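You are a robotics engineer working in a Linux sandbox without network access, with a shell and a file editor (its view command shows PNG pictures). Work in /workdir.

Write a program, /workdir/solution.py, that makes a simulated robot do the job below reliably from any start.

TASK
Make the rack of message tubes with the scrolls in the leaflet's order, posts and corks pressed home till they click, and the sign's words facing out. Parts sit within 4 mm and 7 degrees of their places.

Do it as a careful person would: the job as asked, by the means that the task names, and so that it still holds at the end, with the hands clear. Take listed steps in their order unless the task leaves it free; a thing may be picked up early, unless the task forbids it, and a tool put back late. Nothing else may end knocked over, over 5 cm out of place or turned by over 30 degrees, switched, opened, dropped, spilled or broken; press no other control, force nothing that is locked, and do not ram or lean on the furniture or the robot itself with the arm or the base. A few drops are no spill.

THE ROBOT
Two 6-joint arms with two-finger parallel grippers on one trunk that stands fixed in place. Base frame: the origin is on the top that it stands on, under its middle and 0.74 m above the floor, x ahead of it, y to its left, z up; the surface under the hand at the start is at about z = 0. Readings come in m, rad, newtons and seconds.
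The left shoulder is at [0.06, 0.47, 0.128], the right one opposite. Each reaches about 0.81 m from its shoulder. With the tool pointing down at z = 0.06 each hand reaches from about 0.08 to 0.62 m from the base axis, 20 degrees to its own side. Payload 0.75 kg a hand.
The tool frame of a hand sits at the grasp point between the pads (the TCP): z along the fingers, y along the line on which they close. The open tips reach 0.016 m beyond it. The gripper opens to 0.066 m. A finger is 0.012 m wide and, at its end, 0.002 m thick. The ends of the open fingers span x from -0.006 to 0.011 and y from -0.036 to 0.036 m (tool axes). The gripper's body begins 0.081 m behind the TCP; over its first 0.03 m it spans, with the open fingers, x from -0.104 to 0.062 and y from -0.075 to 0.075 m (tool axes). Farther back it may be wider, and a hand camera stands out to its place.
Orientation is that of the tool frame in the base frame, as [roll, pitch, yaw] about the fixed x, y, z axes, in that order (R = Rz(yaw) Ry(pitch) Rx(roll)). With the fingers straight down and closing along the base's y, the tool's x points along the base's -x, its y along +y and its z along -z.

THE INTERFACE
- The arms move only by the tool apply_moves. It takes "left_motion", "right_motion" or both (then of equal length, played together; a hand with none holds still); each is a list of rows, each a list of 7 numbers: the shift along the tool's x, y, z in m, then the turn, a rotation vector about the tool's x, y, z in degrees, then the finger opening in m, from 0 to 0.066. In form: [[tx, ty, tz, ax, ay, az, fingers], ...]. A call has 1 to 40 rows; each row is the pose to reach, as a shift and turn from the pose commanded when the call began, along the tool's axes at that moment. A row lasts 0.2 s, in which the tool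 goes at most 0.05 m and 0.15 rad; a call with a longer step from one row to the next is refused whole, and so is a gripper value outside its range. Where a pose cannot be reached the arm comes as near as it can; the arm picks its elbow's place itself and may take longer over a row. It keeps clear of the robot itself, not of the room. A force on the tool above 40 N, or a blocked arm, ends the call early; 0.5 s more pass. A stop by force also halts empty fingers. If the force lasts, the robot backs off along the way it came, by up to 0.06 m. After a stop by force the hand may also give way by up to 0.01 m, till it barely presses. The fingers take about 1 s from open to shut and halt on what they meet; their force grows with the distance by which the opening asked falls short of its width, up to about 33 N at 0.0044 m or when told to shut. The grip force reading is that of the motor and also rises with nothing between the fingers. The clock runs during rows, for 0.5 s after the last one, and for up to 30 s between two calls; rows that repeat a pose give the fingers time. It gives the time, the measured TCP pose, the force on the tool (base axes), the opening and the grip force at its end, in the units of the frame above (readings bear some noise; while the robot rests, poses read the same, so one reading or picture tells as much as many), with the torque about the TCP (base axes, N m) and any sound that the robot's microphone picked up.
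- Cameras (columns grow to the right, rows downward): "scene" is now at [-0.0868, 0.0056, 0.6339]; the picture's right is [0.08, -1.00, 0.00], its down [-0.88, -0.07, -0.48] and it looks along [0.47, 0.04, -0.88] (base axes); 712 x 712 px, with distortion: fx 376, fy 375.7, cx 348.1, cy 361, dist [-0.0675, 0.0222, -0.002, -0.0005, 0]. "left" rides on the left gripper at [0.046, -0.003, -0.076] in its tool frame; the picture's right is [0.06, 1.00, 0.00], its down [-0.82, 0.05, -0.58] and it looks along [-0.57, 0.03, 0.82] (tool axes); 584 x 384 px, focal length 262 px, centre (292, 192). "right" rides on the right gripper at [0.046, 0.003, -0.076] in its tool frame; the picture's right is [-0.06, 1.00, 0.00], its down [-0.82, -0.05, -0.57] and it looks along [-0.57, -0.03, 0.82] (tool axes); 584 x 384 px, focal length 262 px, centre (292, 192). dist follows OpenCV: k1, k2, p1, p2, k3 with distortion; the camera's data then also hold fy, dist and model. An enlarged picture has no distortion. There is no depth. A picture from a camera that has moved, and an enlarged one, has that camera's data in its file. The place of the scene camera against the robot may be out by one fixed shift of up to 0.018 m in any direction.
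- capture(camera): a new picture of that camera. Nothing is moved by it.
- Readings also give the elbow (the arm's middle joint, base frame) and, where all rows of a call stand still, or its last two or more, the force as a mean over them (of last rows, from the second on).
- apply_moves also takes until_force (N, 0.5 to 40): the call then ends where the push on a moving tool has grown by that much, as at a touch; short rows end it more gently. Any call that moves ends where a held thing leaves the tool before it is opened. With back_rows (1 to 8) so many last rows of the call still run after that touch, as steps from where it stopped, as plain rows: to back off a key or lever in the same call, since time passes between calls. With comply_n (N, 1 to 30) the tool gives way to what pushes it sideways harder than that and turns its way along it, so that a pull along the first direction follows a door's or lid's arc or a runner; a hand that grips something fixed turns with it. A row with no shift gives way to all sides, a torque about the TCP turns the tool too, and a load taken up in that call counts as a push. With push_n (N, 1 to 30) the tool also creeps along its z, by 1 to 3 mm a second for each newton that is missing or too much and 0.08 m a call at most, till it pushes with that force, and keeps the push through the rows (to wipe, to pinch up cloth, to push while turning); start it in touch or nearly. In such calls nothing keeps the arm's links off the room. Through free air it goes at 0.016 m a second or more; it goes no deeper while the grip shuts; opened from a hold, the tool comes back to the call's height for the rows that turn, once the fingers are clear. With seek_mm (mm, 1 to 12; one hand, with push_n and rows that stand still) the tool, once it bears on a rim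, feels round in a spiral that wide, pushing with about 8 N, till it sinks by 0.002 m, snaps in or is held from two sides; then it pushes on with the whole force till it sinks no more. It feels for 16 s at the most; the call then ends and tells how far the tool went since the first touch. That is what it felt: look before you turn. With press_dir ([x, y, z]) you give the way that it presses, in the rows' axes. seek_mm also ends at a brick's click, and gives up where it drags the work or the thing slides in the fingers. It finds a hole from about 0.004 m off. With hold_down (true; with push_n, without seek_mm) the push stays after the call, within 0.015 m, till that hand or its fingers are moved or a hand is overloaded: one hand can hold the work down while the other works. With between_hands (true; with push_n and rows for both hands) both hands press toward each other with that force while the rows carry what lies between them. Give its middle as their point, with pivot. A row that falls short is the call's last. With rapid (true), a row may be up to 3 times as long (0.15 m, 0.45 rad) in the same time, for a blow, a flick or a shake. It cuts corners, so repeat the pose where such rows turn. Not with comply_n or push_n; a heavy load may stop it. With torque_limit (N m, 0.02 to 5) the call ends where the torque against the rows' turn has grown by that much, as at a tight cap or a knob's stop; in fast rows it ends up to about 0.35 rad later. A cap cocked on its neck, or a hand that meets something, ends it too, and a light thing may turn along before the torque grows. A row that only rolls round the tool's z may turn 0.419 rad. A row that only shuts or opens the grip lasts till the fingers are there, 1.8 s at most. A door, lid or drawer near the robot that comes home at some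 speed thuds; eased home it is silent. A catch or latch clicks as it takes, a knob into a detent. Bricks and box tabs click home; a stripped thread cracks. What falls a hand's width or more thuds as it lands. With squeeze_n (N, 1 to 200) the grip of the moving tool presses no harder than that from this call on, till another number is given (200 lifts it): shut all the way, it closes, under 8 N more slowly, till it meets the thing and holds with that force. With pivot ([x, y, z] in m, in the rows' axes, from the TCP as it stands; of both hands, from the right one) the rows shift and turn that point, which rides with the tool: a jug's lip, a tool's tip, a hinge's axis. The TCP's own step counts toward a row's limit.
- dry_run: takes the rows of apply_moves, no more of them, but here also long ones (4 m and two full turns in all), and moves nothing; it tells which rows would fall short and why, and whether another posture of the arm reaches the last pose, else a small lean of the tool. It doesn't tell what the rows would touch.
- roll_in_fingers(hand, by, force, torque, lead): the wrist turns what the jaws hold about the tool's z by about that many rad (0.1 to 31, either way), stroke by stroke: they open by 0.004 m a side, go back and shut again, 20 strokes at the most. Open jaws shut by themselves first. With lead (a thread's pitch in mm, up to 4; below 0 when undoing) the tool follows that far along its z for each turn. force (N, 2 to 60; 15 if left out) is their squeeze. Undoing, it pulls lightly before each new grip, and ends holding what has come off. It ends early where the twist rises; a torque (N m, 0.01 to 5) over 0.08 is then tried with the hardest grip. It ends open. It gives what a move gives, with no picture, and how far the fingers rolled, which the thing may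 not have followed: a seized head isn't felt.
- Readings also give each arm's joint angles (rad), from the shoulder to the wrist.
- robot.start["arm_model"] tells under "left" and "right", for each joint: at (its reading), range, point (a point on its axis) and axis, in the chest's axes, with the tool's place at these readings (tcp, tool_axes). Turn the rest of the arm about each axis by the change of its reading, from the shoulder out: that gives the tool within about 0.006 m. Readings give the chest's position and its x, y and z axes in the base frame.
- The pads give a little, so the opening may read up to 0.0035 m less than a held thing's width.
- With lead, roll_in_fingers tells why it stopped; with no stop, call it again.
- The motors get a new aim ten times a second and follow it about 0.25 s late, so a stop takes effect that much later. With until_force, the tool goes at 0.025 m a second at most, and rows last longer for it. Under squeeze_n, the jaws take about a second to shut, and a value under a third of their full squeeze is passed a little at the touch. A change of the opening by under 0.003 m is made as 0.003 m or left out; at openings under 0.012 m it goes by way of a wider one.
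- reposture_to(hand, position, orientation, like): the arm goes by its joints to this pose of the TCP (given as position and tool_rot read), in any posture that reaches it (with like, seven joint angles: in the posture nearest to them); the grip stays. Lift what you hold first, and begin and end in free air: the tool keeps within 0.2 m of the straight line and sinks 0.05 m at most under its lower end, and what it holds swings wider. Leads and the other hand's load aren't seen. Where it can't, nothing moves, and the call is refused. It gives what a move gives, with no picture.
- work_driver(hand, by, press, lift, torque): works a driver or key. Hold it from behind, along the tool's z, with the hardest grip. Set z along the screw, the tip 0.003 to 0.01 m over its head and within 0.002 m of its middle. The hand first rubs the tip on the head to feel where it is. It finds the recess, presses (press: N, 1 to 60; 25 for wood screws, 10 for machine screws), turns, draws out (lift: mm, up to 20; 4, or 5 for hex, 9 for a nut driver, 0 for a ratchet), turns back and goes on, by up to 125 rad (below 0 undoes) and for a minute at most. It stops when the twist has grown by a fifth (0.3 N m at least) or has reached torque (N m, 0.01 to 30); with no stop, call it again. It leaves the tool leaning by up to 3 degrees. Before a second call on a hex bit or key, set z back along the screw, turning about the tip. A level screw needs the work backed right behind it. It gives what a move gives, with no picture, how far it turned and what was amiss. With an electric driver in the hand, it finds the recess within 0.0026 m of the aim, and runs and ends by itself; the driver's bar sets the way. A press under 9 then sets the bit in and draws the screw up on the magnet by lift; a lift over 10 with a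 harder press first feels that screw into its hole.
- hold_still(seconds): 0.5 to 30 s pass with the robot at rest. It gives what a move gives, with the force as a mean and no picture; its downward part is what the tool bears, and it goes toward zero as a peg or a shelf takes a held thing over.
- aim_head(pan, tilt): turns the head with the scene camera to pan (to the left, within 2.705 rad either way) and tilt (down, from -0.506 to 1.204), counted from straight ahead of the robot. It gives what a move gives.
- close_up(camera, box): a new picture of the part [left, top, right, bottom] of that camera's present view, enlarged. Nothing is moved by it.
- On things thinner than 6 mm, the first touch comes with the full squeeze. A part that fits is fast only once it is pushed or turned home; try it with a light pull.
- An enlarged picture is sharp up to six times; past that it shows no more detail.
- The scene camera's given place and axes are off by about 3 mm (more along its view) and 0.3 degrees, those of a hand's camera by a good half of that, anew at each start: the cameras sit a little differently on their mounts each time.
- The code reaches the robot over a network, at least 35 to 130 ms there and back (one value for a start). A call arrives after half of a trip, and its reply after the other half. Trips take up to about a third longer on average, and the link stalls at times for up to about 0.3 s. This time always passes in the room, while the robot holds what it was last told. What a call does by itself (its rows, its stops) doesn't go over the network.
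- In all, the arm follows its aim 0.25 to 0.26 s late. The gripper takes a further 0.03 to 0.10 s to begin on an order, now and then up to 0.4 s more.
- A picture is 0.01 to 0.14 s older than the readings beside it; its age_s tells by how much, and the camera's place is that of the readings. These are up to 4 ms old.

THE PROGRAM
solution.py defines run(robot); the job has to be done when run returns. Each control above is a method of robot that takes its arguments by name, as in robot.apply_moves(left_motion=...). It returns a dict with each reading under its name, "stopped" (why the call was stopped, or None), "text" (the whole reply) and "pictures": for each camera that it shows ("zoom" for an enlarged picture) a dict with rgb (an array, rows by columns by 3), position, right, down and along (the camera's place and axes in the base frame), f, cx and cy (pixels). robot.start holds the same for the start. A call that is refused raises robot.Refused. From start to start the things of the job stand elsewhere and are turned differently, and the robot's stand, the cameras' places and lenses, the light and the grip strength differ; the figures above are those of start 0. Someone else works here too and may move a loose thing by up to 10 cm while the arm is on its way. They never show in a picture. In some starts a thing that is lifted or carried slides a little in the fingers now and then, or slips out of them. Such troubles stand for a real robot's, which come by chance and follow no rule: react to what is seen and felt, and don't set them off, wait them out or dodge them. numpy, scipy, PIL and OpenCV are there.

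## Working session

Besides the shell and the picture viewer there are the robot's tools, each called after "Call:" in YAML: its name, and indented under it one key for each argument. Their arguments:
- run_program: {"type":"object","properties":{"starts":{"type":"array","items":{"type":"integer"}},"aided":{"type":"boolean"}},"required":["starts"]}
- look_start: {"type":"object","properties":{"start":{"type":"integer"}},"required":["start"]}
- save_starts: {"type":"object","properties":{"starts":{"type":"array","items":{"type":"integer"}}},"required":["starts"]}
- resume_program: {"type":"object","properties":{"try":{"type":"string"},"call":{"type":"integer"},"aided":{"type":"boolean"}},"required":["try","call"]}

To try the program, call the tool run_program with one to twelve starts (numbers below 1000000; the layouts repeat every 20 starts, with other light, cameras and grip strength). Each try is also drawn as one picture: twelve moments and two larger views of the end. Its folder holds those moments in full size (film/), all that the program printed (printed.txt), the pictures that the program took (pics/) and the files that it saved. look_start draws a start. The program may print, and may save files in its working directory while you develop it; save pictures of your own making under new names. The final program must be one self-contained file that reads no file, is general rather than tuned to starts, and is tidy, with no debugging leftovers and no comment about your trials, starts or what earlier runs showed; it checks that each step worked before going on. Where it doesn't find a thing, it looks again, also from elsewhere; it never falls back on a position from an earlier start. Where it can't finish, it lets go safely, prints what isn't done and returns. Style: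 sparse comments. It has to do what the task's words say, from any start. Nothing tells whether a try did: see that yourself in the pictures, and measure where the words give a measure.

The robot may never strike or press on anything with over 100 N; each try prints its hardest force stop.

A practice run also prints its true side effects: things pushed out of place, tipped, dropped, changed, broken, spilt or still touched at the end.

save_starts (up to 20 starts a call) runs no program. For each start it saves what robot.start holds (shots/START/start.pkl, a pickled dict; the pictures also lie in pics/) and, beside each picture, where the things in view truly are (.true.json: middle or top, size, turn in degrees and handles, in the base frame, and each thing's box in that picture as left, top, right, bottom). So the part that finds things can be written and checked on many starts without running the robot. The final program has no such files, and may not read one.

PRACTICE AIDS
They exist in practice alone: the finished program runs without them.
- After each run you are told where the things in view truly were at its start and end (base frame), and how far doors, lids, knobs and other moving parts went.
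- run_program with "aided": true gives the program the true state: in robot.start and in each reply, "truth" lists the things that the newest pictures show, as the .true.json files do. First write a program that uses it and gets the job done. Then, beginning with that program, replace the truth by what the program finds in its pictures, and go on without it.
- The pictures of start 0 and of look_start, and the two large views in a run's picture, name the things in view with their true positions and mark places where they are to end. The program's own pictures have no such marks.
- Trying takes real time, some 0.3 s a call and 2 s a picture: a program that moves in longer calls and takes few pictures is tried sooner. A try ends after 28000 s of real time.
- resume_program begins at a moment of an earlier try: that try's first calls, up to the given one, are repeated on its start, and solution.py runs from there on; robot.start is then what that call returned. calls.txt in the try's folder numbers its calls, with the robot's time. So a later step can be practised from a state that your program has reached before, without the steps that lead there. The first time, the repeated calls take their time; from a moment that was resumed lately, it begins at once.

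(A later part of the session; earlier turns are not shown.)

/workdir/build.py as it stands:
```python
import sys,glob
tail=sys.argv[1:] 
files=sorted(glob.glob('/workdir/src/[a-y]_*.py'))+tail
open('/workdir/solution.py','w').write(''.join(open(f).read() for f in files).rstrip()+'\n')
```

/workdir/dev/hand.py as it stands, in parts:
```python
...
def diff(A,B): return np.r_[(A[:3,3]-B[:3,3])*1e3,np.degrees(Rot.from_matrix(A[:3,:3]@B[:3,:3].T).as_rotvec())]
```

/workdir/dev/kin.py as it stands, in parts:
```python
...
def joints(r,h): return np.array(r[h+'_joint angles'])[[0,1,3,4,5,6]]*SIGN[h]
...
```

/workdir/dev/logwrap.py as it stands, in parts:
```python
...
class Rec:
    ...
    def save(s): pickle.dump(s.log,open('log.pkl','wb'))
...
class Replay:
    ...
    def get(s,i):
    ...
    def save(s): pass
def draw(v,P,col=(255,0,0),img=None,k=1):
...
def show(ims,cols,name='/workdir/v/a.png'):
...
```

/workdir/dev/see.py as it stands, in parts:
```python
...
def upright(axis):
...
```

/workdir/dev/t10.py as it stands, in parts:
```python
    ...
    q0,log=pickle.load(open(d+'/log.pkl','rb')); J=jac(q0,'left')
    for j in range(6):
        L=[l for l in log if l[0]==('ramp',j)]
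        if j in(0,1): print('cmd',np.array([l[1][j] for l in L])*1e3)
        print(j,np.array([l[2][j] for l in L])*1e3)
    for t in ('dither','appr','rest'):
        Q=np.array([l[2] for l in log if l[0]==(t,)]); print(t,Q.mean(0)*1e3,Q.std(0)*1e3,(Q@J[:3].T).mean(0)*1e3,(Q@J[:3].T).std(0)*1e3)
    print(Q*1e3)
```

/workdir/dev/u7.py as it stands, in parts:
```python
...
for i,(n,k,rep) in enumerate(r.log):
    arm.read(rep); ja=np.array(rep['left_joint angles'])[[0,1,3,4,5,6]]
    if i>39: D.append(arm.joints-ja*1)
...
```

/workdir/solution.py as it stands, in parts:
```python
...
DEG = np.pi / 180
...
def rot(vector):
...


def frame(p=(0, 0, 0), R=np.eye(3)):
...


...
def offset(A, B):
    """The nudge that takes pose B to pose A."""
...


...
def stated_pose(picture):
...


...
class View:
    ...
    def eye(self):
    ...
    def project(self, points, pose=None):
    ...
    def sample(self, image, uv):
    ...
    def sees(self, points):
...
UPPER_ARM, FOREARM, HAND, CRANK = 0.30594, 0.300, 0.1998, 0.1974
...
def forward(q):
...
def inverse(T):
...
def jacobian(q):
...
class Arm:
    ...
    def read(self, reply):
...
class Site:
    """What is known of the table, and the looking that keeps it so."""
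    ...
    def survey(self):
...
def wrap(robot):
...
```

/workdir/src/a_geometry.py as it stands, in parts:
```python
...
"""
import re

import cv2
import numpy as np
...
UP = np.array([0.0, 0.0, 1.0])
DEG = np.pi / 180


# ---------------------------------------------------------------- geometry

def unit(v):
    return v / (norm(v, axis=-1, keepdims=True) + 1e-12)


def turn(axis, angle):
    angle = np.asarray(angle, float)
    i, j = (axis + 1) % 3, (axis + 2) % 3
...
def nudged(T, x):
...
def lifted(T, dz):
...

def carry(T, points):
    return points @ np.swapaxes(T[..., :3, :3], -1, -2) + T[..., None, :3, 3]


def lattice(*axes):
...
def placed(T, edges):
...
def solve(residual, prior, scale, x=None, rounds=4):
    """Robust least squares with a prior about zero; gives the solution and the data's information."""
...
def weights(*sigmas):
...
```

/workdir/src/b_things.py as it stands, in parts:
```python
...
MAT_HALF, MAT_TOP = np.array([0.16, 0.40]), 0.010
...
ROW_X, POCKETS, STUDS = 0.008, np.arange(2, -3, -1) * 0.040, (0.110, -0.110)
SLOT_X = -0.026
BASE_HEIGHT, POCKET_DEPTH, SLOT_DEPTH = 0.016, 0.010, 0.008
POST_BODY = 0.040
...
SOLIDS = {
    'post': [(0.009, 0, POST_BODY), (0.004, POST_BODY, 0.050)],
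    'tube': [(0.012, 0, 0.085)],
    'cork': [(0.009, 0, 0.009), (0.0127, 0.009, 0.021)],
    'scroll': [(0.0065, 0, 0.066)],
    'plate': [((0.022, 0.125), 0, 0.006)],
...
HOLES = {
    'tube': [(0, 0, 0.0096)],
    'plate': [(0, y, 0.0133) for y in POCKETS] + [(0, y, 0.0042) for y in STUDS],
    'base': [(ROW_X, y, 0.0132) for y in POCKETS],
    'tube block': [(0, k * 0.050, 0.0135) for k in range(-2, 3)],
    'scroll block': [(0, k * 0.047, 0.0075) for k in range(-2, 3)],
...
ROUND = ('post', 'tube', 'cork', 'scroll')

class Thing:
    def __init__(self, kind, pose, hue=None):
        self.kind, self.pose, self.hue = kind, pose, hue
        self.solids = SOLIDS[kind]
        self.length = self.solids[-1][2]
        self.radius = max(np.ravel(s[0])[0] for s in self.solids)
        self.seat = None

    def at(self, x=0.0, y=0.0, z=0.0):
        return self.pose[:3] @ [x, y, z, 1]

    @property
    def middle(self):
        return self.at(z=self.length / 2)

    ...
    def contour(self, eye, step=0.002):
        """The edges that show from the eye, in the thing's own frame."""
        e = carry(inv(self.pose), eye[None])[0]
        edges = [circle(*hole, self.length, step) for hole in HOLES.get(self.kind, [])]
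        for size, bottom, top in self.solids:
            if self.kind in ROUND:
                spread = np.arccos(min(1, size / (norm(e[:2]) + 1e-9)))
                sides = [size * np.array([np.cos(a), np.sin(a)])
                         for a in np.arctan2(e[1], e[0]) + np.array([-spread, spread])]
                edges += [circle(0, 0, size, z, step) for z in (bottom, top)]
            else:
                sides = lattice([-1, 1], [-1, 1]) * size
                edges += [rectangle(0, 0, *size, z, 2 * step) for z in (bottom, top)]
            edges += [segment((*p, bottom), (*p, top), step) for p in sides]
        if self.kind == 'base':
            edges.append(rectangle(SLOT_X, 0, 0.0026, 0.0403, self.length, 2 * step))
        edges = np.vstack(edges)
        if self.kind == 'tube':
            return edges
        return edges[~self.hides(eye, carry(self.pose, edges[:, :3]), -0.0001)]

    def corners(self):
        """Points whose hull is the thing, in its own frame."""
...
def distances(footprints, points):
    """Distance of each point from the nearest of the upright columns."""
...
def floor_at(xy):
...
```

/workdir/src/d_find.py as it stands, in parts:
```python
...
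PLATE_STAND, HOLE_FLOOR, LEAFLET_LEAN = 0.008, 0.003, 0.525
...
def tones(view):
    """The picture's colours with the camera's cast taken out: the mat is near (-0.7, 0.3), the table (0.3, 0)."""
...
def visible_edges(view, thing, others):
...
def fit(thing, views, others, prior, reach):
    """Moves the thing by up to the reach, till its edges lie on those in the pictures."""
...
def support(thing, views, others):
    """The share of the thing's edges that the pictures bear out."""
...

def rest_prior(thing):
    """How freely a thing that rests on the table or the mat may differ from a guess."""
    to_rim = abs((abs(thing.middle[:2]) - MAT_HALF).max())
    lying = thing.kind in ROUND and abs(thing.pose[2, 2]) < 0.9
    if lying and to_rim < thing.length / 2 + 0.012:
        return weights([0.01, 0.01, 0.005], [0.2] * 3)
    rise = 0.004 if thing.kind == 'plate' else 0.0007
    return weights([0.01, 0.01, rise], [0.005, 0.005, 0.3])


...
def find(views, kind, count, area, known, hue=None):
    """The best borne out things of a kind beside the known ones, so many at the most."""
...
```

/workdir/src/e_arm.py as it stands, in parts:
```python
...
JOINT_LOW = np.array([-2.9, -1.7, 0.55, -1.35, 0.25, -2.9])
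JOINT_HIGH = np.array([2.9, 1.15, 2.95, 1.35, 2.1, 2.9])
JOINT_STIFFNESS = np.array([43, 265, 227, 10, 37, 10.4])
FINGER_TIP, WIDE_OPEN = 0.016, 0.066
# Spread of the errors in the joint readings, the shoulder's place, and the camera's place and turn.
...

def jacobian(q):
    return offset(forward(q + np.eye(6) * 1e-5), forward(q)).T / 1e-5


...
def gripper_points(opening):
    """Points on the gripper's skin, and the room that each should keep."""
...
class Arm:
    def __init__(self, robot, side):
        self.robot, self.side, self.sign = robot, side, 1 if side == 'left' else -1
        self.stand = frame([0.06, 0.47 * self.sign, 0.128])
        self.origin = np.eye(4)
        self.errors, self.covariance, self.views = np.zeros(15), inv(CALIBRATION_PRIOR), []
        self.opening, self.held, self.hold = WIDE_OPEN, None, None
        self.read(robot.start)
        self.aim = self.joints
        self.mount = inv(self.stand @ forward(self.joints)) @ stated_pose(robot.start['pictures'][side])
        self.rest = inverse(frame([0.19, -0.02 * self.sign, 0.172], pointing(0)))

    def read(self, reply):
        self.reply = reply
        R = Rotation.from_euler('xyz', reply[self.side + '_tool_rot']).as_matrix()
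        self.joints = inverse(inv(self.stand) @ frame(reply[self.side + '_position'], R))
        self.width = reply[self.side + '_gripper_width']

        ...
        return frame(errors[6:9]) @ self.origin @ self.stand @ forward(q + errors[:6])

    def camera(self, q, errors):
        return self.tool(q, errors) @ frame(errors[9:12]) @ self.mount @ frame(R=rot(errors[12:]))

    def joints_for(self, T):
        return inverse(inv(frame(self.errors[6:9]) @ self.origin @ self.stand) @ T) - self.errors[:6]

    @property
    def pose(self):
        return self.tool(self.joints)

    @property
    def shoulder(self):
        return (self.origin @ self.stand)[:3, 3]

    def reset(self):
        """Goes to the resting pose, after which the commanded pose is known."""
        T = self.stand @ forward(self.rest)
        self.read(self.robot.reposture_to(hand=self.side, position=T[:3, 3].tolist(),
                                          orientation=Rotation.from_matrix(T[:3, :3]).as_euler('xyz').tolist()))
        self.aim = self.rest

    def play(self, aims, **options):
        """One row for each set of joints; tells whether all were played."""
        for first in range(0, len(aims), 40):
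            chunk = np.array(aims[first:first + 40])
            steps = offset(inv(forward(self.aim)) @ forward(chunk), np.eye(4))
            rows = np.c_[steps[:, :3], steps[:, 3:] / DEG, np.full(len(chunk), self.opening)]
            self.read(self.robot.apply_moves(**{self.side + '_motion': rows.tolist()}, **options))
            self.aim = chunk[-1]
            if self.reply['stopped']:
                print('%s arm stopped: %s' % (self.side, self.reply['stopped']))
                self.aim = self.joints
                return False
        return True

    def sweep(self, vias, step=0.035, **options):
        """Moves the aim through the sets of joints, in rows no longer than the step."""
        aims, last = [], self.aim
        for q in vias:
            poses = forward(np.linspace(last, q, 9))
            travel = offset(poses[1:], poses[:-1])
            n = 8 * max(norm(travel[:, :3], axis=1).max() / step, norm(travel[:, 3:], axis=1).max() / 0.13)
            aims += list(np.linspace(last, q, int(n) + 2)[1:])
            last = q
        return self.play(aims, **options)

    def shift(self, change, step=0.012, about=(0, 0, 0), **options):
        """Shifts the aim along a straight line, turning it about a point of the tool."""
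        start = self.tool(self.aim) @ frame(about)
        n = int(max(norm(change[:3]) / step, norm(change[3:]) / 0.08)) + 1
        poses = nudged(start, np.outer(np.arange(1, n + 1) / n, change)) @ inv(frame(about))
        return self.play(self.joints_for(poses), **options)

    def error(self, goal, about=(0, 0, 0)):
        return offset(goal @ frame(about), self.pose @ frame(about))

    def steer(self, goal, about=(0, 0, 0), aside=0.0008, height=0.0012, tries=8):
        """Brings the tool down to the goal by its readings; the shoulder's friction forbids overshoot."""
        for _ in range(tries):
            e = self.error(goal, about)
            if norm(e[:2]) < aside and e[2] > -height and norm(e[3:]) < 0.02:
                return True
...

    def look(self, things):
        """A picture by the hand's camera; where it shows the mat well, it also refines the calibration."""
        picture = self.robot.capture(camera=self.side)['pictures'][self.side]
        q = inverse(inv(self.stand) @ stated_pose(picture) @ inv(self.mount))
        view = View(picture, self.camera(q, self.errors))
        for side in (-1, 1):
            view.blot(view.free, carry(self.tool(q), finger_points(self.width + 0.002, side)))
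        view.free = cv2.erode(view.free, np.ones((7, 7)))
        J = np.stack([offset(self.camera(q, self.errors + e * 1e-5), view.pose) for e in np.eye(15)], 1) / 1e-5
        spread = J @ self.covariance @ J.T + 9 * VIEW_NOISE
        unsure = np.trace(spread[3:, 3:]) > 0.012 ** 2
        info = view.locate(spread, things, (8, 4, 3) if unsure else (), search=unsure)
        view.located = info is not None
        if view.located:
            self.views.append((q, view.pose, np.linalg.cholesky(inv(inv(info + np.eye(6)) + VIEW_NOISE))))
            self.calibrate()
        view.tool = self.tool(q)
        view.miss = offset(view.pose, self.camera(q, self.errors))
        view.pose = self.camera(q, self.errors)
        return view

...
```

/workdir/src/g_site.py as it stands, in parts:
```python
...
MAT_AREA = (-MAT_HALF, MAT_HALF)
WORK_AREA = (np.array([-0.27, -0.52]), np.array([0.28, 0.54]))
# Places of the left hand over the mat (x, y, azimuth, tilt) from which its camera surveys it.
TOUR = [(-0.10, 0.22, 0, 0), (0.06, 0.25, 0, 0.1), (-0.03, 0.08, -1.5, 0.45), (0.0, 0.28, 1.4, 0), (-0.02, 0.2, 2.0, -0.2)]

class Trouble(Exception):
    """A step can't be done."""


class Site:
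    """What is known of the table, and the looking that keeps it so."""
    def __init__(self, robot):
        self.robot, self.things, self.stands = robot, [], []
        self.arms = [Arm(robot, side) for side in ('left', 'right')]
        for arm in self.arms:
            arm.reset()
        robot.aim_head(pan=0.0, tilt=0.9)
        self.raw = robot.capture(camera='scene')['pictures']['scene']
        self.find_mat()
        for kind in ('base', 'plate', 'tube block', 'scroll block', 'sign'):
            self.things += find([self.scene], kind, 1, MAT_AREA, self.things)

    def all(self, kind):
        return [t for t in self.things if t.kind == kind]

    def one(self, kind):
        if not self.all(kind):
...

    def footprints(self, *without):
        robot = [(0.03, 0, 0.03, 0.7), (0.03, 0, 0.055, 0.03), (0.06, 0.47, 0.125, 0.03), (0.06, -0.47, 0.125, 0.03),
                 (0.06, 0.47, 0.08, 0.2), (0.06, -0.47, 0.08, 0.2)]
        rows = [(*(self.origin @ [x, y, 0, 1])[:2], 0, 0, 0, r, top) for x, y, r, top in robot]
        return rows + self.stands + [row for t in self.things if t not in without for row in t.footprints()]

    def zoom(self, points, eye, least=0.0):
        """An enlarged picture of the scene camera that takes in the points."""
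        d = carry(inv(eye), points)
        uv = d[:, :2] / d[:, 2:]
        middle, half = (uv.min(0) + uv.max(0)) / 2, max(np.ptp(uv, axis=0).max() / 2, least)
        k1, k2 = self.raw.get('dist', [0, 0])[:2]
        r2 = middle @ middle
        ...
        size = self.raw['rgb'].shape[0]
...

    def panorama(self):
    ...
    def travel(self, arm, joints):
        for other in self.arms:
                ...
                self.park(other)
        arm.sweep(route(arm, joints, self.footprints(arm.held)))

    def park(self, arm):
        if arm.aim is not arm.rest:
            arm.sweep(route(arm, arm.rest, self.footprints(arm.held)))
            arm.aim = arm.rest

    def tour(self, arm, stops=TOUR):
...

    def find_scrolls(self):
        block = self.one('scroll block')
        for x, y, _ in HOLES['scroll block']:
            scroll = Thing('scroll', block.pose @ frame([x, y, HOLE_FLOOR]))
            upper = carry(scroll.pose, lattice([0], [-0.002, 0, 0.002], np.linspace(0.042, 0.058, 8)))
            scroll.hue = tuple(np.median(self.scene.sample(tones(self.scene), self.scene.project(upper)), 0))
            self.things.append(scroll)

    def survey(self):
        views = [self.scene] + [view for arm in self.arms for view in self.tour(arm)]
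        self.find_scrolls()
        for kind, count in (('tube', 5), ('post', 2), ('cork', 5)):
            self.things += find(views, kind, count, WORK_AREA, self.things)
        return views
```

```bash
cd /workdir && sed -i "s/^    arm.read(rep);/    if 'left_tool_rot' in rep: arm.read(rep); ja=np.array(rep['left_joint angles'])[[0,1,3,4,5,6]]\n    #/" dev/u7.py && python3 dev/u7.py
```

```text
85 [-802.2  468.  1412.4  -19.4 1253.9  -10.5] [ 801.  469. 1410.   19. 1255.   10.]
86 [-801.9  469.1 1420.1  -19.5 1245.2  -10. ] [ 803.  471. 1417.   19. 1246.   10.]
87 [-802.1  478.7 1421.6  -19.6 1241.   -12.2] [ 803.  480. 1421.   19. 1241.   12.]
88 [-803.3  483.2 1422.8  -20.8 1240.2  -13. ] [ 803.  485. 1421.   19. 1243.   12.]
89 [-803.   486.6 1425.   -23.9 1224.6  -14.3] [ 803.  487. 1424.   23. 1227.   16.]
90 [-803.4  485.2 1429.2  -23.9 1219.8  -16.6] [ 803.  487. 1428.   24. 1220.   16.]
91 [-803.2  479.  1440.   -23.8 1206.1  -16.2] [ 803.  482. 1436.   24. 1208.   16.]
92 [-802.8  478.6 1444.2  -23.8 1200.3  -15.6] [ 803.  482. 1442.   24. 1203.   16.]
93 [-802.3  479.6 1442.8  -23.8 1201.7  -14.2] [ 803.  482. 1442.   24. 1203.   14.]
[[-0.2 -0.3  0.4  0.3  0.3 -1.4]
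 [ 0.  -0.1  0.3  0.3  0.1 -0.4]
 [-0.5 -0.5  0.8  0.5 -0.4 -1.2]
 [-0.5  0.3  0.3 -0.4 -0.3 -1. ]
 [-0.7 -0.   0.8 -1.5  0.  -0.1]
 [-0.7 -0.6 -0.3  0.9 -2.  -0.6]
 [-0.5 -0.9 -0.1 -0.4 -0.6  0. ]
 [-0.7  0.   0.2 -0.4 -0.4  0.1]
 [-0.3 -0.4  0.5  0.5  0.8 -0.5]
 [-0.1 -0.5  0.3  0.8 -0.8 -0.8]
 [-0.3 -0.6  0.1  1.   0.2 -0.5]
 [-0.1 -0.6  0.1 -0.1 -0.8 -0.8]]
dict_keys([]) {'position': array([0.4, 0.2, 0.1]), 'right': array([ 0.7,  0.7, -0. ]), 'down': array([ 0.6, -0.5,  0.6]), 'along': array([ 0.4, -0.4, -0.8]), 'f': 262.1, 'cx': 292.0, 'cy': 192.0, 'age_s': 0.05}
{'at': [0.94126, 0.49218, 0.0, 0.88523, 0.0007, 1.77919, 0.93951], 'range': [[-3.05433, 3.05433], [-1.81514, 1.22173], [0.0, 0.0], [0.03491, 3.10669], [-3.05433, 3.05433], [-1.8326, 2.19911], [-3.05433, 3.05433]], 'point': [[0.06, 0.47, -0.048], [0.06, 0.47, 0.0], [0.06, 0.47, 0.0], [0.1744, 0.313, 0.2363], [0.2899, 0.1543, 0.2747], [0.3477, 0.075, 0.2939], [0.3467, 0.0762, 0.1892]], 'axis': [[0.0, 0.0, -1.0], [0.8083, 0.5888, 0.0], [0.0, 0.0, 0.0], [0.8083, 0.5888, 0.0], [-0.5778, 0.7932, -0.1922], [0.8084, 0.5887, -0.0006], [0.0093, -0.0117, 0.9999]], 'slides': [False, False, False, False, False, False, False], 'tcp': [0.3459, 0.0774, 0.0942], 'tool_axes': [[-1.0, 0.001, 0.0086], [0.0011, 0.9999, 0.0117], [-0.0085, 0.0117, -0.9999]]}
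```

```bash
cd /workdir && cat > dev/u7.py <<'E'
import sys; sys.path.insert(0,'/workdir/dev')
import logwrap,pickle,time
exec(open('/workdir/solution.py').read())
np.set_printoptions(precision=2)
for d in ('008_start0','008_start2','008_start3'):
  r=logwrap.Replay('/workdir/runs/'+d)
  for side in ('left','right'):
    arm=Arm(r,side); m=r.start['arm_model'][side]
    sg=np.array([-1,1,1,-1,1,-1]); ix=[0,1,3,4,5,6]
    q0=np.array(m['at'])[ix]*sg
    mount=inv(arm.stand@forward(q0))@stated_pose(r.start['pictures'][side])
    A=[];B=[];C=[]
    for i,(n,k,rep) in enumerate(r.log):
        if 'left_tool_rot' in rep:
            arm.read(rep); ja=np.array(rep[side+'_joint angles'])[ix]*sg; C.append(offset(forward(ja),forward(arm.joints))*1e3)
        if side in rep['pictures'] and i:
            T=inv(arm.stand)@stated_pose(rep['pictures'][side])@inv(mount)
            A.append(offset(T,forward(ja))*1e3); B.append(offset(T,forward(arm.joints))*1e3)
    print(side,'cam-ja',np.mean(A,0),np.std(A,0),'\n cam-pose',np.mean(B,0),np.std(B,0),'\n ja-pose',np.mean(C,0),np.std(C,0))
print(list(r.log[101][2]))
E
python3 dev/u7.py
```

```text
left cam-ja [-0.56 -0.08 -0.12 -0.43 -0.17  0.52] [0.41 0.71 0.39 1.13 0.92 0.89] 
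 cam-pose [-0.32 -0.4  -0.17  0.24 -0.18 -0.83] [0.36 0.54 0.34 0.96 0.8  0.48] 
 ja-pose [ 0.25 -0.18 -0.16  0.17  0.63 -0.78] [0.26 0.31 0.35 1.26 1.12 1.09]
right cam-ja [-115.76  323.72   -9.42   52.48    0.74  488.41] [ 468.67  431.15   15.77   40.53    2.09 2031.48] 
 cam-pose [-115.31 -237.09   -9.4     7.42   -3.64   -2.07] [468.75 359.27  15.92  11.58  15.16   4.79] 
 ja-pose [   0.26 -117.34    0.15    1.22    0.48  -55.28] [  0.25 194.47   0.22  21.43   1.11 722.19]
left cam-ja [-0.01  0.09  0.02  0.82  1.35 -0.53] [0.23 0.26 0.47 1.45 1.78 1.33] 
 cam-pose [ 0.33 -0.26 -0.12  1.05  1.55 -1.58] [0.14 0.16 0.19 1.1  1.34 0.9 ] 
 ja-pose [ 0.24 -0.23 -0.16  0.5   0.58 -1.04] [0.26 0.25 0.33 1.03 0.98 1.14]
right cam-ja [-86.32 394.68  -0.87 -38.06  -1.15 487.92] [ 345.93  338.48   14.98   76.6     2.13 2029.7 ] 
 cam-pose [ -86.08 -174.35   -1.02    6.38   -1.29   -0.72] [345.79 265.19  14.95   6.99   8.97   2.93] 
 ja-pose [   0.35 -116.88    0.03    7.82    0.77  -56.69] [  0.23 187.45   0.22  29.75   1.15 726.06]
left cam-ja [ 0.12 -0.08  0.    1.31  0.24 -0.45] [0.39 0.46 0.61 1.95 1.25 1.26] 
 cam-pose [ 0.22 -0.53 -0.11  1.17  0.49 -1.37] [0.24 0.36 0.26 1.1  1.2  1.14] 
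 ja-pose [ 0.19 -0.33 -0.16 -0.04  0.59 -0.95] [0.23 0.32 0.37 0.93 0.97 1.  ]
right cam-ja [-104.48  324.36    5.35    6.85    0.99 -625.31] [ 463.45  416.64   11.21   58.63    1.86 2037.86] 
 cam-pose [-104.33 -241.      5.22    8.44   -1.35   -3.37] [463.53 339.18  11.42   8.93  11.36   3.32] 
 ja-pose [   0.35 -119.43    0.24   -1.24    0.43   79.97] [  0.21 195.2    0.27  25.7    1.34 740.49]
['stopped', 'text', 't', 'left_position', 'left_tool_rot', 'left_ft_force', 'left_mean force', 'left_wrist_torque', 'left_gripper_width', 'left_gripper_force', 'left_joint angles', 'left_elbow', 'right_position', 'right_tool_rot', 'right_ft_force', 'right_mean force', 'right_wrist_torque', 'right_gripper_width', 'right_gripper_force', 'right_joint angles', 'right_elbow', "left joints allow a turn about the tool's z of", 'chest position', 'chest axes', 'head pan, tilt', 'stops so far', 'pictures']
```

```bash
cd /workdir && cat > dev/u7.py <<'E'
import sys; sys.path.insert(0,'/workdir/dev')
import logwrap,pickle,time
exec(open('/workdir/solution.py').read())
np.set_printoptions(precision=2)
for d in ('008_start0','008_start2','008_start3'):
  r=logwrap.Replay('/workdir/runs/'+d)
  for side in ('left',):
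    arm=Arm(r,side); B=[];A=[]
    sg=np.array([-1,1,1,-1,1,-1]); ix=[0,1,3,4,5,6]
    for i,(n,k,rep) in enumerate(r.log):
        if side in rep['pictures'] and i:
            arm.read(rep); ja=np.array(rep[side+'_joint angles'])[ix]*sg
            T=inv(arm.stand)@stated_pose(rep['pictures'][side])@inv(arm.mount)
            B.append(offset(inv(forward(arm.joints))@T,np.eye(4))*1e3); A.append(offset(inv(forward(ja))@T,np.eye(4))*1e3)
    print(side,'cam-pose',np.mean(B,0),np.std(B,0),'cam-ja',np.std(A,0))
np.set_printoptions(precision=6); print(r.log[100][2]['pictures']['left'])
print(r.log[100][2]['text'][-900:])
E
python3 dev/u7.py
```

```text
Traceback (most recent call last):
  File "/workdir/dev/u7.py", line 12, in <module>
    arm.read(rep); ja=np.array(rep[side+'_joint angles'])[ix]*sg
    ~~~~~~~~^^^^^
  File "<string>", line 815, in read
KeyError: 'left_tool_rot'
```

```bash
cd /workdir && cat > dev/u7.py <<'E'
import sys; sys.path.insert(0,'/workdir/dev')
import logwrap,pickle,time,glob
exec(open('/workdir/solution.py').read())
np.set_printoptions(precision=2)
R=[]
for d in glob.glob('/workdir/runs/008_*'):
  r=logwrap.Replay(d)
  for side in ('left','right'):
    arm=Arm(r,side); aim=forward(arm.rest); last=arm.rest
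    for i,(n,k,rep) in enumerate(r.log[:86]):
        if n=='apply_moves' and side+'_motion' in k:
            rows=np.array(k[side+'_motion']); T=aim@frame(rows[:,:3],rot(rows[:,3:6]*DEG)); q=inverse(T)
            prev=q[-3] if len(q)>2 else last
            aim=T[-1]; last=q[-1]; before=arm.joints; arm.read(rep)
            Tq=forward(arm.joints); w=Tq[:3,3]-Tq[:3,2]*HAND; J=jacobian(arm.joints)
            com=Tq[:3,3]-Tq[:3,2]*.12
            R.append(np.r_[last-arm.joints,last-prev,arm.joints-before,norm(com[:2]),np.sin(arm.joints[1]+CRANK),-J[2,2],-J[2,4],-J[2,3],int(d[-1])])
R=np.array(R)
for j,X in ((1,[18]),(2,[20]),(4,[21]),(3,[22]),(0,[]),(5,[])):
  for s in (1,-1):
    m=(s*R[:,6+j]>.004)&(s*R[:,12+j]>.01)
    A=np.c_[np.ones(m.sum()),R[m][:,X]]; c=np.linalg.lstsq(A,R[m,j]*1e3,rcond=None)[0]; res=R[m,j]*1e3-A@c
    print(j,s,m.sum(),c,'std %.1f'%res.std(),[round(res[R[m,-1]==k].mean(),1) for k in (0,2,3)])
E
python3 dev/u7.py 2>&1 | sed 's/np.float64//g'
```

```text
1 1 57 [ 12.86 -37.25] std 2.3 [(-0.7), (0.5), (0.2)]
1 -1 28 [ -5.46 -78.57] std 2.1 [(0.1), (-0.3), (0.3)]
2 1 65 [ 4.27 -6.54] std 3.8 [(-1.0), (0.5), (0.5)]
2 -1 21 [ -9.05 -21.63] std 3.8 [(1.8), (0.3), (-2.1)]
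4 1 27 [ 4.87 -6.91] std 3.0 [(0.4), (-0.1), (-0.3)]
4 -1 76 [ -5.5  -25.74] std 3.7 [(-0.5), (-0.1), (0.5)]
3 1 24 [  2.75 -59.99] std 2.6 [(-1.0), (0.9), (0.5)]
3 -1 31 [ -3.51 -69.76] std 3.5 [(1.3), (-0.4), (-0.5)]
0 1 22 [4.14] std 2.3 [(-0.0), (0.2), (-0.2)]
0 -1 23 [-3.28] std 2.6 [(0.9), (-0.9), (-0.1)]
5 1 38 [6.36] std 4.2 [(0.1), (0.4), (-0.6)]
5 -1 37 [-4.88] std 3.7 [(0.1), (-0.5), (0.4)]
```

```bash
cd /workdir && python3 - <<'E'
s=open('dev/u7.py').read()
s=s.replace("R.append(np.r_[last-arm.joints,last-prev,arm.joints-before,norm(com[:2]),np.sin(arm.joints[1]+CRANK),-J[2,2],-J[2,4],-J[2,3],int(d[-1])])",
"lev=-(J[:3]+np.cross(J[3:].T,-.12*Tq[:3,2]).T)[2]; R.append(np.r_[last-arm.joints,last-prev,arm.joints-before,lev])")
s=s[:s.index("for j,X")]+'''
for j in range(6):
    w=np.sign(R[:,6+j]); m=(w*R[:,6+j]>.004)&(w*R[:,12+j]>.01); l=R[m,18+j]; w=w[m]
    A=np.c_[w,.4*w*abs(l)-l] if 0<j<5 else w[:,None]; c=np.linalg.lstsq(A,R[m,j]*1e3,rcond=None)[0]; res=R[m,j]*1e3-A@c
    print(j,c,res.std(),res[w>0].mean(),res[w<0].mean())
'''
open('dev/u7.py','w').write(s)
E
python3 dev/u7.py
```

```text
0 [3.7] 2.446617126293752 0.4421430420963444 0.42291943157041595
1 [ 9.54 47.38] 2.398382311784494 0.11175662398199407 0.22750455596335545
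2 [ 6.13 22.33] 3.8209718941516377 0.0095717125412163 0.029626729294242725
3 [  2.48 140.06] 3.108796009749313 -0.5938712228891597 -0.4597712693335475
4 [ 4.9  47.61] 3.556826467362835 -0.6674641095741104 -0.2371254073486991
5 [5.63] 3.927477663884071 0.7348093922490279 0.754669105553053
```

```bash
cd /workdir && cat > dev/u8.py <<'E'
import sys; sys.path.insert(0,'/workdir/dev')
import logwrap,pickle,time,glob
exec(open('/workdir/solution.py').read())
r=wrap(logwrap.Replay('/workdir/runs/008_start2',stop=60))
site=Site(r); views=site.survey()
ims=[]
def crop(v,P,s,k):
    u=v.project(np.array(P)).astype(int); x,y=max(u[0]-s,0),max(u[1]-s*2//3,0)
    return cv2.resize(v.rgb[y:y+s*4//3,x:x+2*s],None,fx=k,fy=k,interpolation=cv2.INTER_CUBIC)
ims.append(crop(site.scene,[-.095,-.24,.02],110,3))
ims.append(crop(site.scene,[-.06,.06,.02],165,2))
for P in ([-.095,-.24,.02],[-.011,0,.026]):
    vs=sorted([v for v in views[1:] if v.sees(np.array([P]))[0]],key=lambda v:norm(v.eye-P))
    ims.append(crop(vs[0],P,82,4))
logwrap.show(ims,2)
E
python3 dev/u8.py
```

```text
(no output)
```

View /workdir/v/a.png

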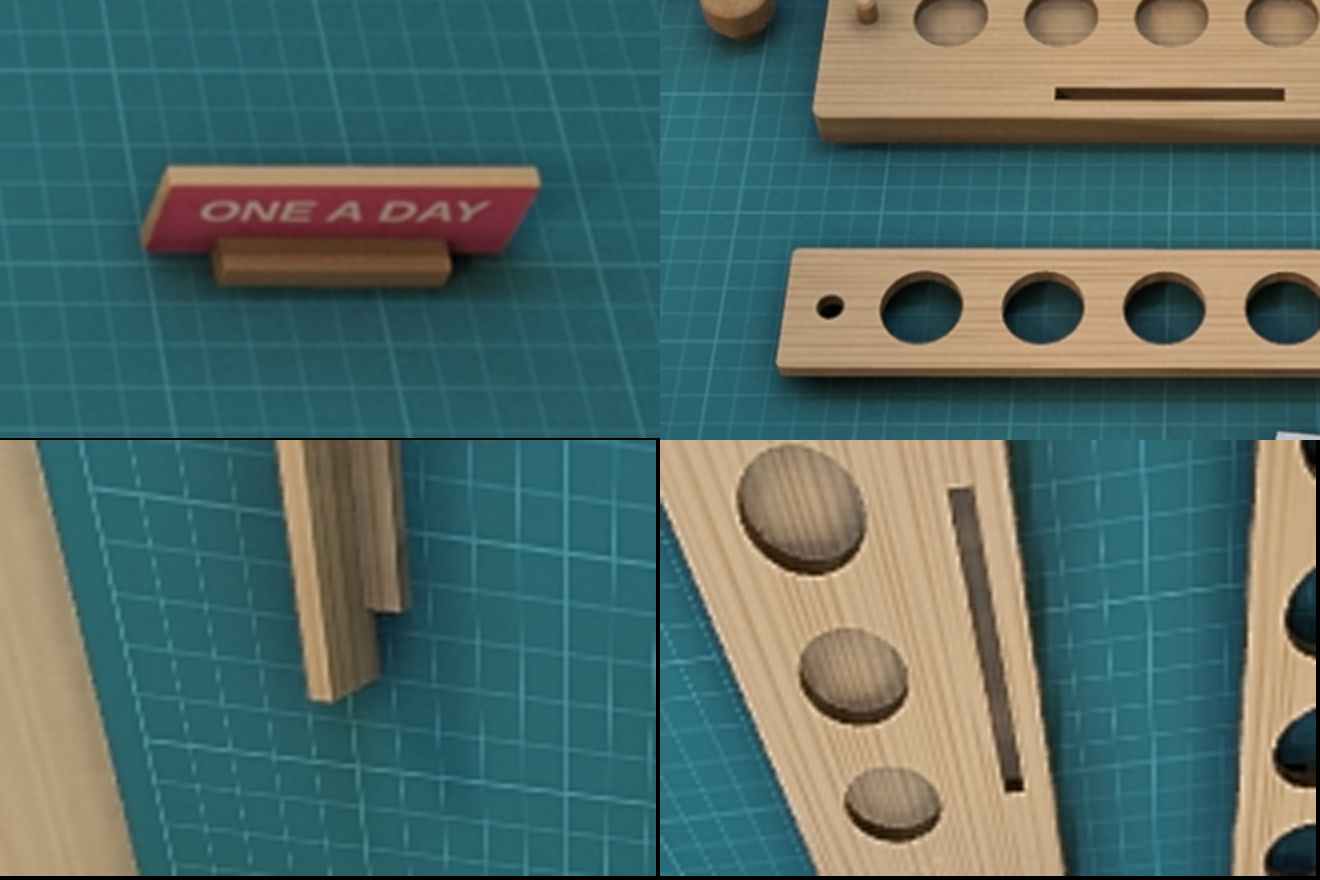

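```bash
cd /workdir && cp -r src src_old && python3 - <<'E'
s=open('src/a_geometry.py').read()
s=s.replace("import re\n\n","")
s=s.replace('''DEG = np.pi / 180

''','''DEG = np.pi / 180


class Setback(Exception):
    """Something didn't go as planned; a new look and a new try may mend it."""


class Trouble(Exception):
    """The job can't go on."""

''')
s=s.replace('''def carry(T, points):''','''def levelled(T, z):
    return frame([*T[:2, 3], z], turn(2, np.arctan2(T[1, 0], T[0, 0])))


def carry(T, points):''')
open('src/a_geometry.py','w').write(s)

s=open('src/b_things.py').read()
s=s.replace('''class Thing:
    def __init__(self, kind, pose, hue=None):
        self.kind, self.pose, self.hue = kind, pose, hue
''','''class Thing:
    """A thing with its origin at its bottom; it moves along with its bearer, a hand or another thing."""

    def __init__(self, kind, pose, hue=None):
        self.kind, self.hue = kind, hue
        self.bearer, self.seat, self.riders = None, pose, []
''')
s=s.replace('''        self.seat = None

''','''
    @property
    def pose(self):
        return self.bearer.pose @ self.seat if self.bearer else self.seat

    @pose.setter
    def pose(self, T):
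        self.seat = inv(self.bearer.pose) @ T if self.bearer else T

    def rest_on(self, bearer, pose):
        self.bearer = bearer
        self.pose = pose

''')
s=s.replace('''        edges = np.vstack(edges)
        if self.kind == 'tube':''','''        edges = np.vstack(edges + [placed(t.seat, t.contour(eye, 2 * step)) for t in self.riders])
        if self.kind == 'tube':''')
s=s.replace("BASE_HEIGHT, POCKET_DEPTH, SLOT_DEPTH = 0.016, 0.010, 0.008","BASE_HEIGHT, POCKET_DEPTH, SLOT_DEPTH = 0.016, 0.006, 0.008")
open('src/b_things.py','w').write(s)

s=open('src/d_find.py').read()
s=s.replace('''def rest_prior(thing):''','''def refit(thing, views, others, prior, reach):
    fit(thing, views, others, prior, reach)
    return support(thing, views, others)


def prior_about(thing, pivot, shifts, turns):
    """How freely the thing may shift along, and turn about, the axes of the pivot frame."""
    A = np.kron(np.eye(2), pivot[:3, :3].T)
    A[:3, 3:] = pivot[:3, :3].T @ np.cross(np.eye(3), pivot[:3, 3] - thing.middle).T
    return A.T @ weights(shifts, turns) @ A


def rest_prior(thing):''')
open('src/d_find.py','w').write(s)

s=open('src/e_arm.py').read()
s=s.replace('''FINGER_TIP, WIDE_OPEN''','''# By how much a joint trails its aim: from friction, and for each metre of the hand's lever.
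JOINT_FRICTION = np.array([3.7, 9.5, 6.1, 2.5, 4.9, 5.6]) * 1e-3
JOINT_SAG = np.array([0, 47, 22, 140, 48, 0]) * 1e-3
SHOULDER = np.eye(6)[1]
FINGER_TIP, WIDE_OPEN''')
s=s.replace('''def jacobian(q):
    return offset(forward(q + np.eye(6) * 1e-5), forward(q)).T / 1e-5
''','''def jacobian(q, about):
    return offset(forward(q + np.eye(6) * 1e-5) @ frame(about), forward(q) @ frame(about)).T / 1e-5


def lead(q, ways):
    """How far the aim runs ahead of joints that move the given ways (-1 to 1)."""
    sag = -JOINT_SAG * jacobian(q, [0, 0, -0.12])[2]
    return ways * (JOINT_FRICTION + 0.4 * abs(sag)) - sag
''')
s=s.replace("self.opening, self.held, self.hold = WIDE_OPEN, None, None","self.opening, self.held, self.heard = WIDE_OPEN, None, ''")
s=s.replace("        self.reply = reply\n","        self.heard += str(reply.get('heard') or '')\n")
a=s.index("    def play(self"); b=s.index("    def look(self")
s=s[:a]+'''    def play(self, aims, **options):
        """One row for each set of joints."""
        for first in range(0, len(aims), 40):
            chunk = np.array(aims[first:first + 40])
            steps = offset(inv(forward(self.aim)) @ forward(chunk), np.eye(4))
            rows = np.c_[steps[:, :3], steps[:, 3:] / DEG, np.full(len(chunk), self.opening)]
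            reply = self.robot.apply_moves(**{self.side + '_motion': rows.tolist()}, **options)
            self.read(reply)
            self.aim = self.joints if reply['stopped'] else chunk[-1]
            if reply['stopped']:
                raise Setback(reply['stopped'])

    def sweep(self, vias, step=0.035):
        """Moves the aim through the sets of joints, in rows no longer than the step."""
        aims, last = [], self.aim
        for q in vias:
            poses = forward(np.linspace(last, q, 9))
            travel = offset(poses[1:], poses[:-1])
            n = 8 * max(norm(travel[:, :3], axis=1).max() / step, norm(travel[:, 3:], axis=1).max() / 0.13)
            aims += list(np.linspace(last, q, int(n) + 2)[1:])
            last = q
        self.play(aims)

    def line(self, goal, step=0.012):
        """Takes the tool straight to the goal, taking up the joints' slack first."""
        change = offset(goal, self.pose)
        n = int(max(norm(change[:3]) / step, norm(change[3:]) / 0.08)) + 1
        path = self.joints_for(nudged(self.pose, np.outer(np.arange(n + 1) / n, change)))
        if abs(np.diff(path, axis=0)).max() > 0.5:
            raise Setback('the %s arm has no straight way there' % self.side)
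        ways = np.clip(np.gradient(path, axis=0) * n / 0.004, -1, 1)
        self.sweep([q + lead(q, way) for q, way in zip(path, ways)], 2 * step)

    def error(self, goal, about):
        return offset(goal @ frame(about), self.pose @ frame(about))

    def motion(self, about):
        """How a point of the tool shifts and turns with each joint."""
        return np.kron(np.eye(2), self.origin[:3, :3]) @ jacobian(self.joints + self.errors[:6], about)

    def align(self, goal, about, span, within, tries=12):
        """Puts the tool where lowering the shoulder alone takes it to the goal; a turn counts times its span."""
        scale = np.r_[1, 1, 1, span]
        others = np.diag([0.01, 0, 0.02, 0.03, 0.02, 0.02])
        for _ in range(tries):
            J, e = self.motion(about) * scale[:, None], self.error(goal, about) * scale
            e -= J[:, 1] * e[2] / J[2, 1]
            if norm(e) < within:
                return True
            step = np.linalg.solve(J.T @ J + others ** 2, J.T @ e) * (1 - SHOULDER)
            ways = np.sign(step) * (abs(step) > 0.0004)
            now, least = self.aim - self.joints, lead(self.joints, 0.3 * ways)
            self.play([self.joints + step + np.where((least - now) * ways > 0, least, now)])
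        return False

    @property
    def push(self):
        """The downward force that the shoulder has beyond its friction."""
        beyond = (self.aim - self.joints - lead(self.joints, 1))[1]
        return beyond * JOINT_STIFFNESS[1] / norm(forward(self.joints)[:2, 3])

    def sink(self, goal, about, force=4.0):
        """Lowers the tool by the shoulder; gives how far above the goal it was held up."""
        for _ in range(25):
            left = -self.error(goal, about)[2]
            if left < 0.0006 or self.push > force:
                break
            slack = max(0, (self.joints + lead(self.joints, 0.8) - self.aim)[1])
            self.play([self.aim + SHOULDER * (slack - min(0.8 * left + 0.0002, 0.004) / self.motion(about)[2, 1])])
        return left

    def bear(self, force, about, twist=0.0):
        """Has a point of the tool push with that force, and twist about the upright."""
        torques = self.motion(about).T @ np.r_[force, 0, 0, twist]
        self.sweep([self.joints + lead(self.joints, SHOULDER) + torques / JOINT_STIFFNESS], 0.008)

    def grip(self, opening, **options):
        self.opening = opening
        self.play([self.aim], **options)

'''+s[b:]
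s=s.replace("        q = inverse(inv(self.stand) @ stated_pose(picture) @ inv(self.mount))\n","        q = self.joints = inverse(inv(self.stand) @ stated_pose(picture) @ inv(self.mount))\n")
s=s.replace("        view.tool = self.tool(q)\n        view.miss = offset(view.pose, self.camera(q, self.errors))\n","")
open('src/e_arm.py','w').write(s)
E
cat > src/f_plan.py <<'E'
# ---------------------------------------------------------------- planning

# The height on a thing that is gripped, and the tool's z at which that point lies.
GRIP_POINT = {'post': (0.029, 0.008), 'tube': (0.074, 0.007), 'cork': (0.0165, 0.0115), 'scroll': (0.059, 0.009),
              'plate': (0.003, 0.011), 'sign': (0.027, 0.0135)}
PAD_X, FINGER_ROOM = 0.003, 0.010
PITCHES = np.array([-180, -150, -135, -120, -90, -55, -45, -35, -25, -12, 0, 12, 22, 32, 42, 52, 60, 90, 120, 135, 150]) * DEG
TRANSFER_COST = 2.5


def holds_for(kind):
    """Poses of a thing in the tool frame; at pitch 0 the fingers point at its top."""
    height, depth = GRIP_POINT[kind]
    if kind in ROUND:
        shallow = max(depth, FINGER_TIP - 0.35 * SOLIDS[kind][0][0] - 0.001)
        grips = [(shallow if abs(p) > 0.5 else depth, turn(1, np.pi + p)) for p in PITCHES]
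    else:
        grips = [(depth, turn(1, np.pi + p) @ turn(2, s * np.pi / 2)) for p in PITCHES[7:14] for s in (1, -1)]
    return np.array([frame([PAD_X, 0, z], R) @ frame([0, 0, -height]) for z, R in grips])


def spins(kind, pose):
    """The poses that look the same as this one."""
    if kind not in ROUND:
        return pose @ frame(R=turn(2, np.array([0, np.pi] if kind == 'plate' else [0])))
    if abs(pose[2, 2]) > 0.9:
        return pose @ frame(R=turn(2, np.arange(36) * 10 * DEG))
    level = unit(np.cross(UP, pose[:3, 2]))
    flat = frame(pose[:3, 3], np.c_[np.cross(level, pose[:3, 2]), level, pose[:3, 2]])
    return flat @ frame(R=turn(2, np.add.outer([0, 180], [0, -12, 12, -25, 25]).ravel() * DEG))


def reachable(q):
    return ((q > JOINT_LOW) & (q < JOINT_HIGH)).all(-1)


class Space:
    """What the grippers must keep off, and the height that clears the parts."""

    def __init__(self, things, fixed):
        self.footprints = fixed + [row for t in things for row in t.footprints()]
        self.clear = 0.022 + max([0.06] + [row[-1] for t in things if t.kind != 'leaflet' for row in t.footprints()])

    def hover(self, tools, lowest=1.0):
        """Raises the tool poses till the fingers and the lowest point of their load clear the parts."""
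        return lifted(tools, np.maximum(self.clear - np.minimum(lowest, tools[..., 2, 3] - 0.018), 0.02))

    def rate(self, arms, thing, pose, holds, care=1.0):
        """For each arm and hold, the cost of coming straight down to the thing at that pose, and the best tool pose."""
        tools = spins(thing.kind, pose) @ inv(holds)[:, None]
        hovers = self.hover(tools, carry(pose, thing.corners())[:, 2].min())
        cost = []
        for arm in arms:
            q, above = arm.joints_for(tools), arm.joints_for(hovers)
            ok = reachable(q) & reachable(above) & (abs(q - above).max(-1) < 1.2) & (tools[..., 2, 2] < -0.45)
            strain = 0.6 * q[..., 3] ** 2 + 0.04 * q[..., 5] ** 2 + np.exp((JOINT_LOW[2] - above[..., 2]) / 0.12)
            cost.append(np.where(ok, strain + 2 * care * (1 + tools[..., 2, 2]), np.inf))
        cost = np.array(cost)
        ok = np.isfinite(cost).any(0)
        if ok.any():
            points, margin = gripper_points(2 * thing.radius + FINGER_ROOM)
            P = carry(tools[ok], points)
            room = (distances(self.footprints, P) - margin).min(1)
            ground = (distances([(0, 0, 0, *MAT_HALF, 0, MAT_TOP), (0, 0, 0, 9, 9, 0, 0)], P) - margin).min(1)
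            cost[:, ok] += np.exp(np.minimum(1.2 - room / 0.003 + 2 * (room < 0.001), 9)) + np.exp(np.minimum(-ground / 0.001, 9))
            cost[:, ok] += np.where((room > -0.002) & (ground > -0.0015), 0, np.inf)
        return cost.min(-1), tools[np.arange(len(holds)), cost.argmin(-1)]

    def spots(self, count):
        """Free places well apart, in the scene camera's sight."""
        xy = lattice(np.arange(-0.22, 0.03, 0.01), np.arange(-0.37, 0.375, 0.01))
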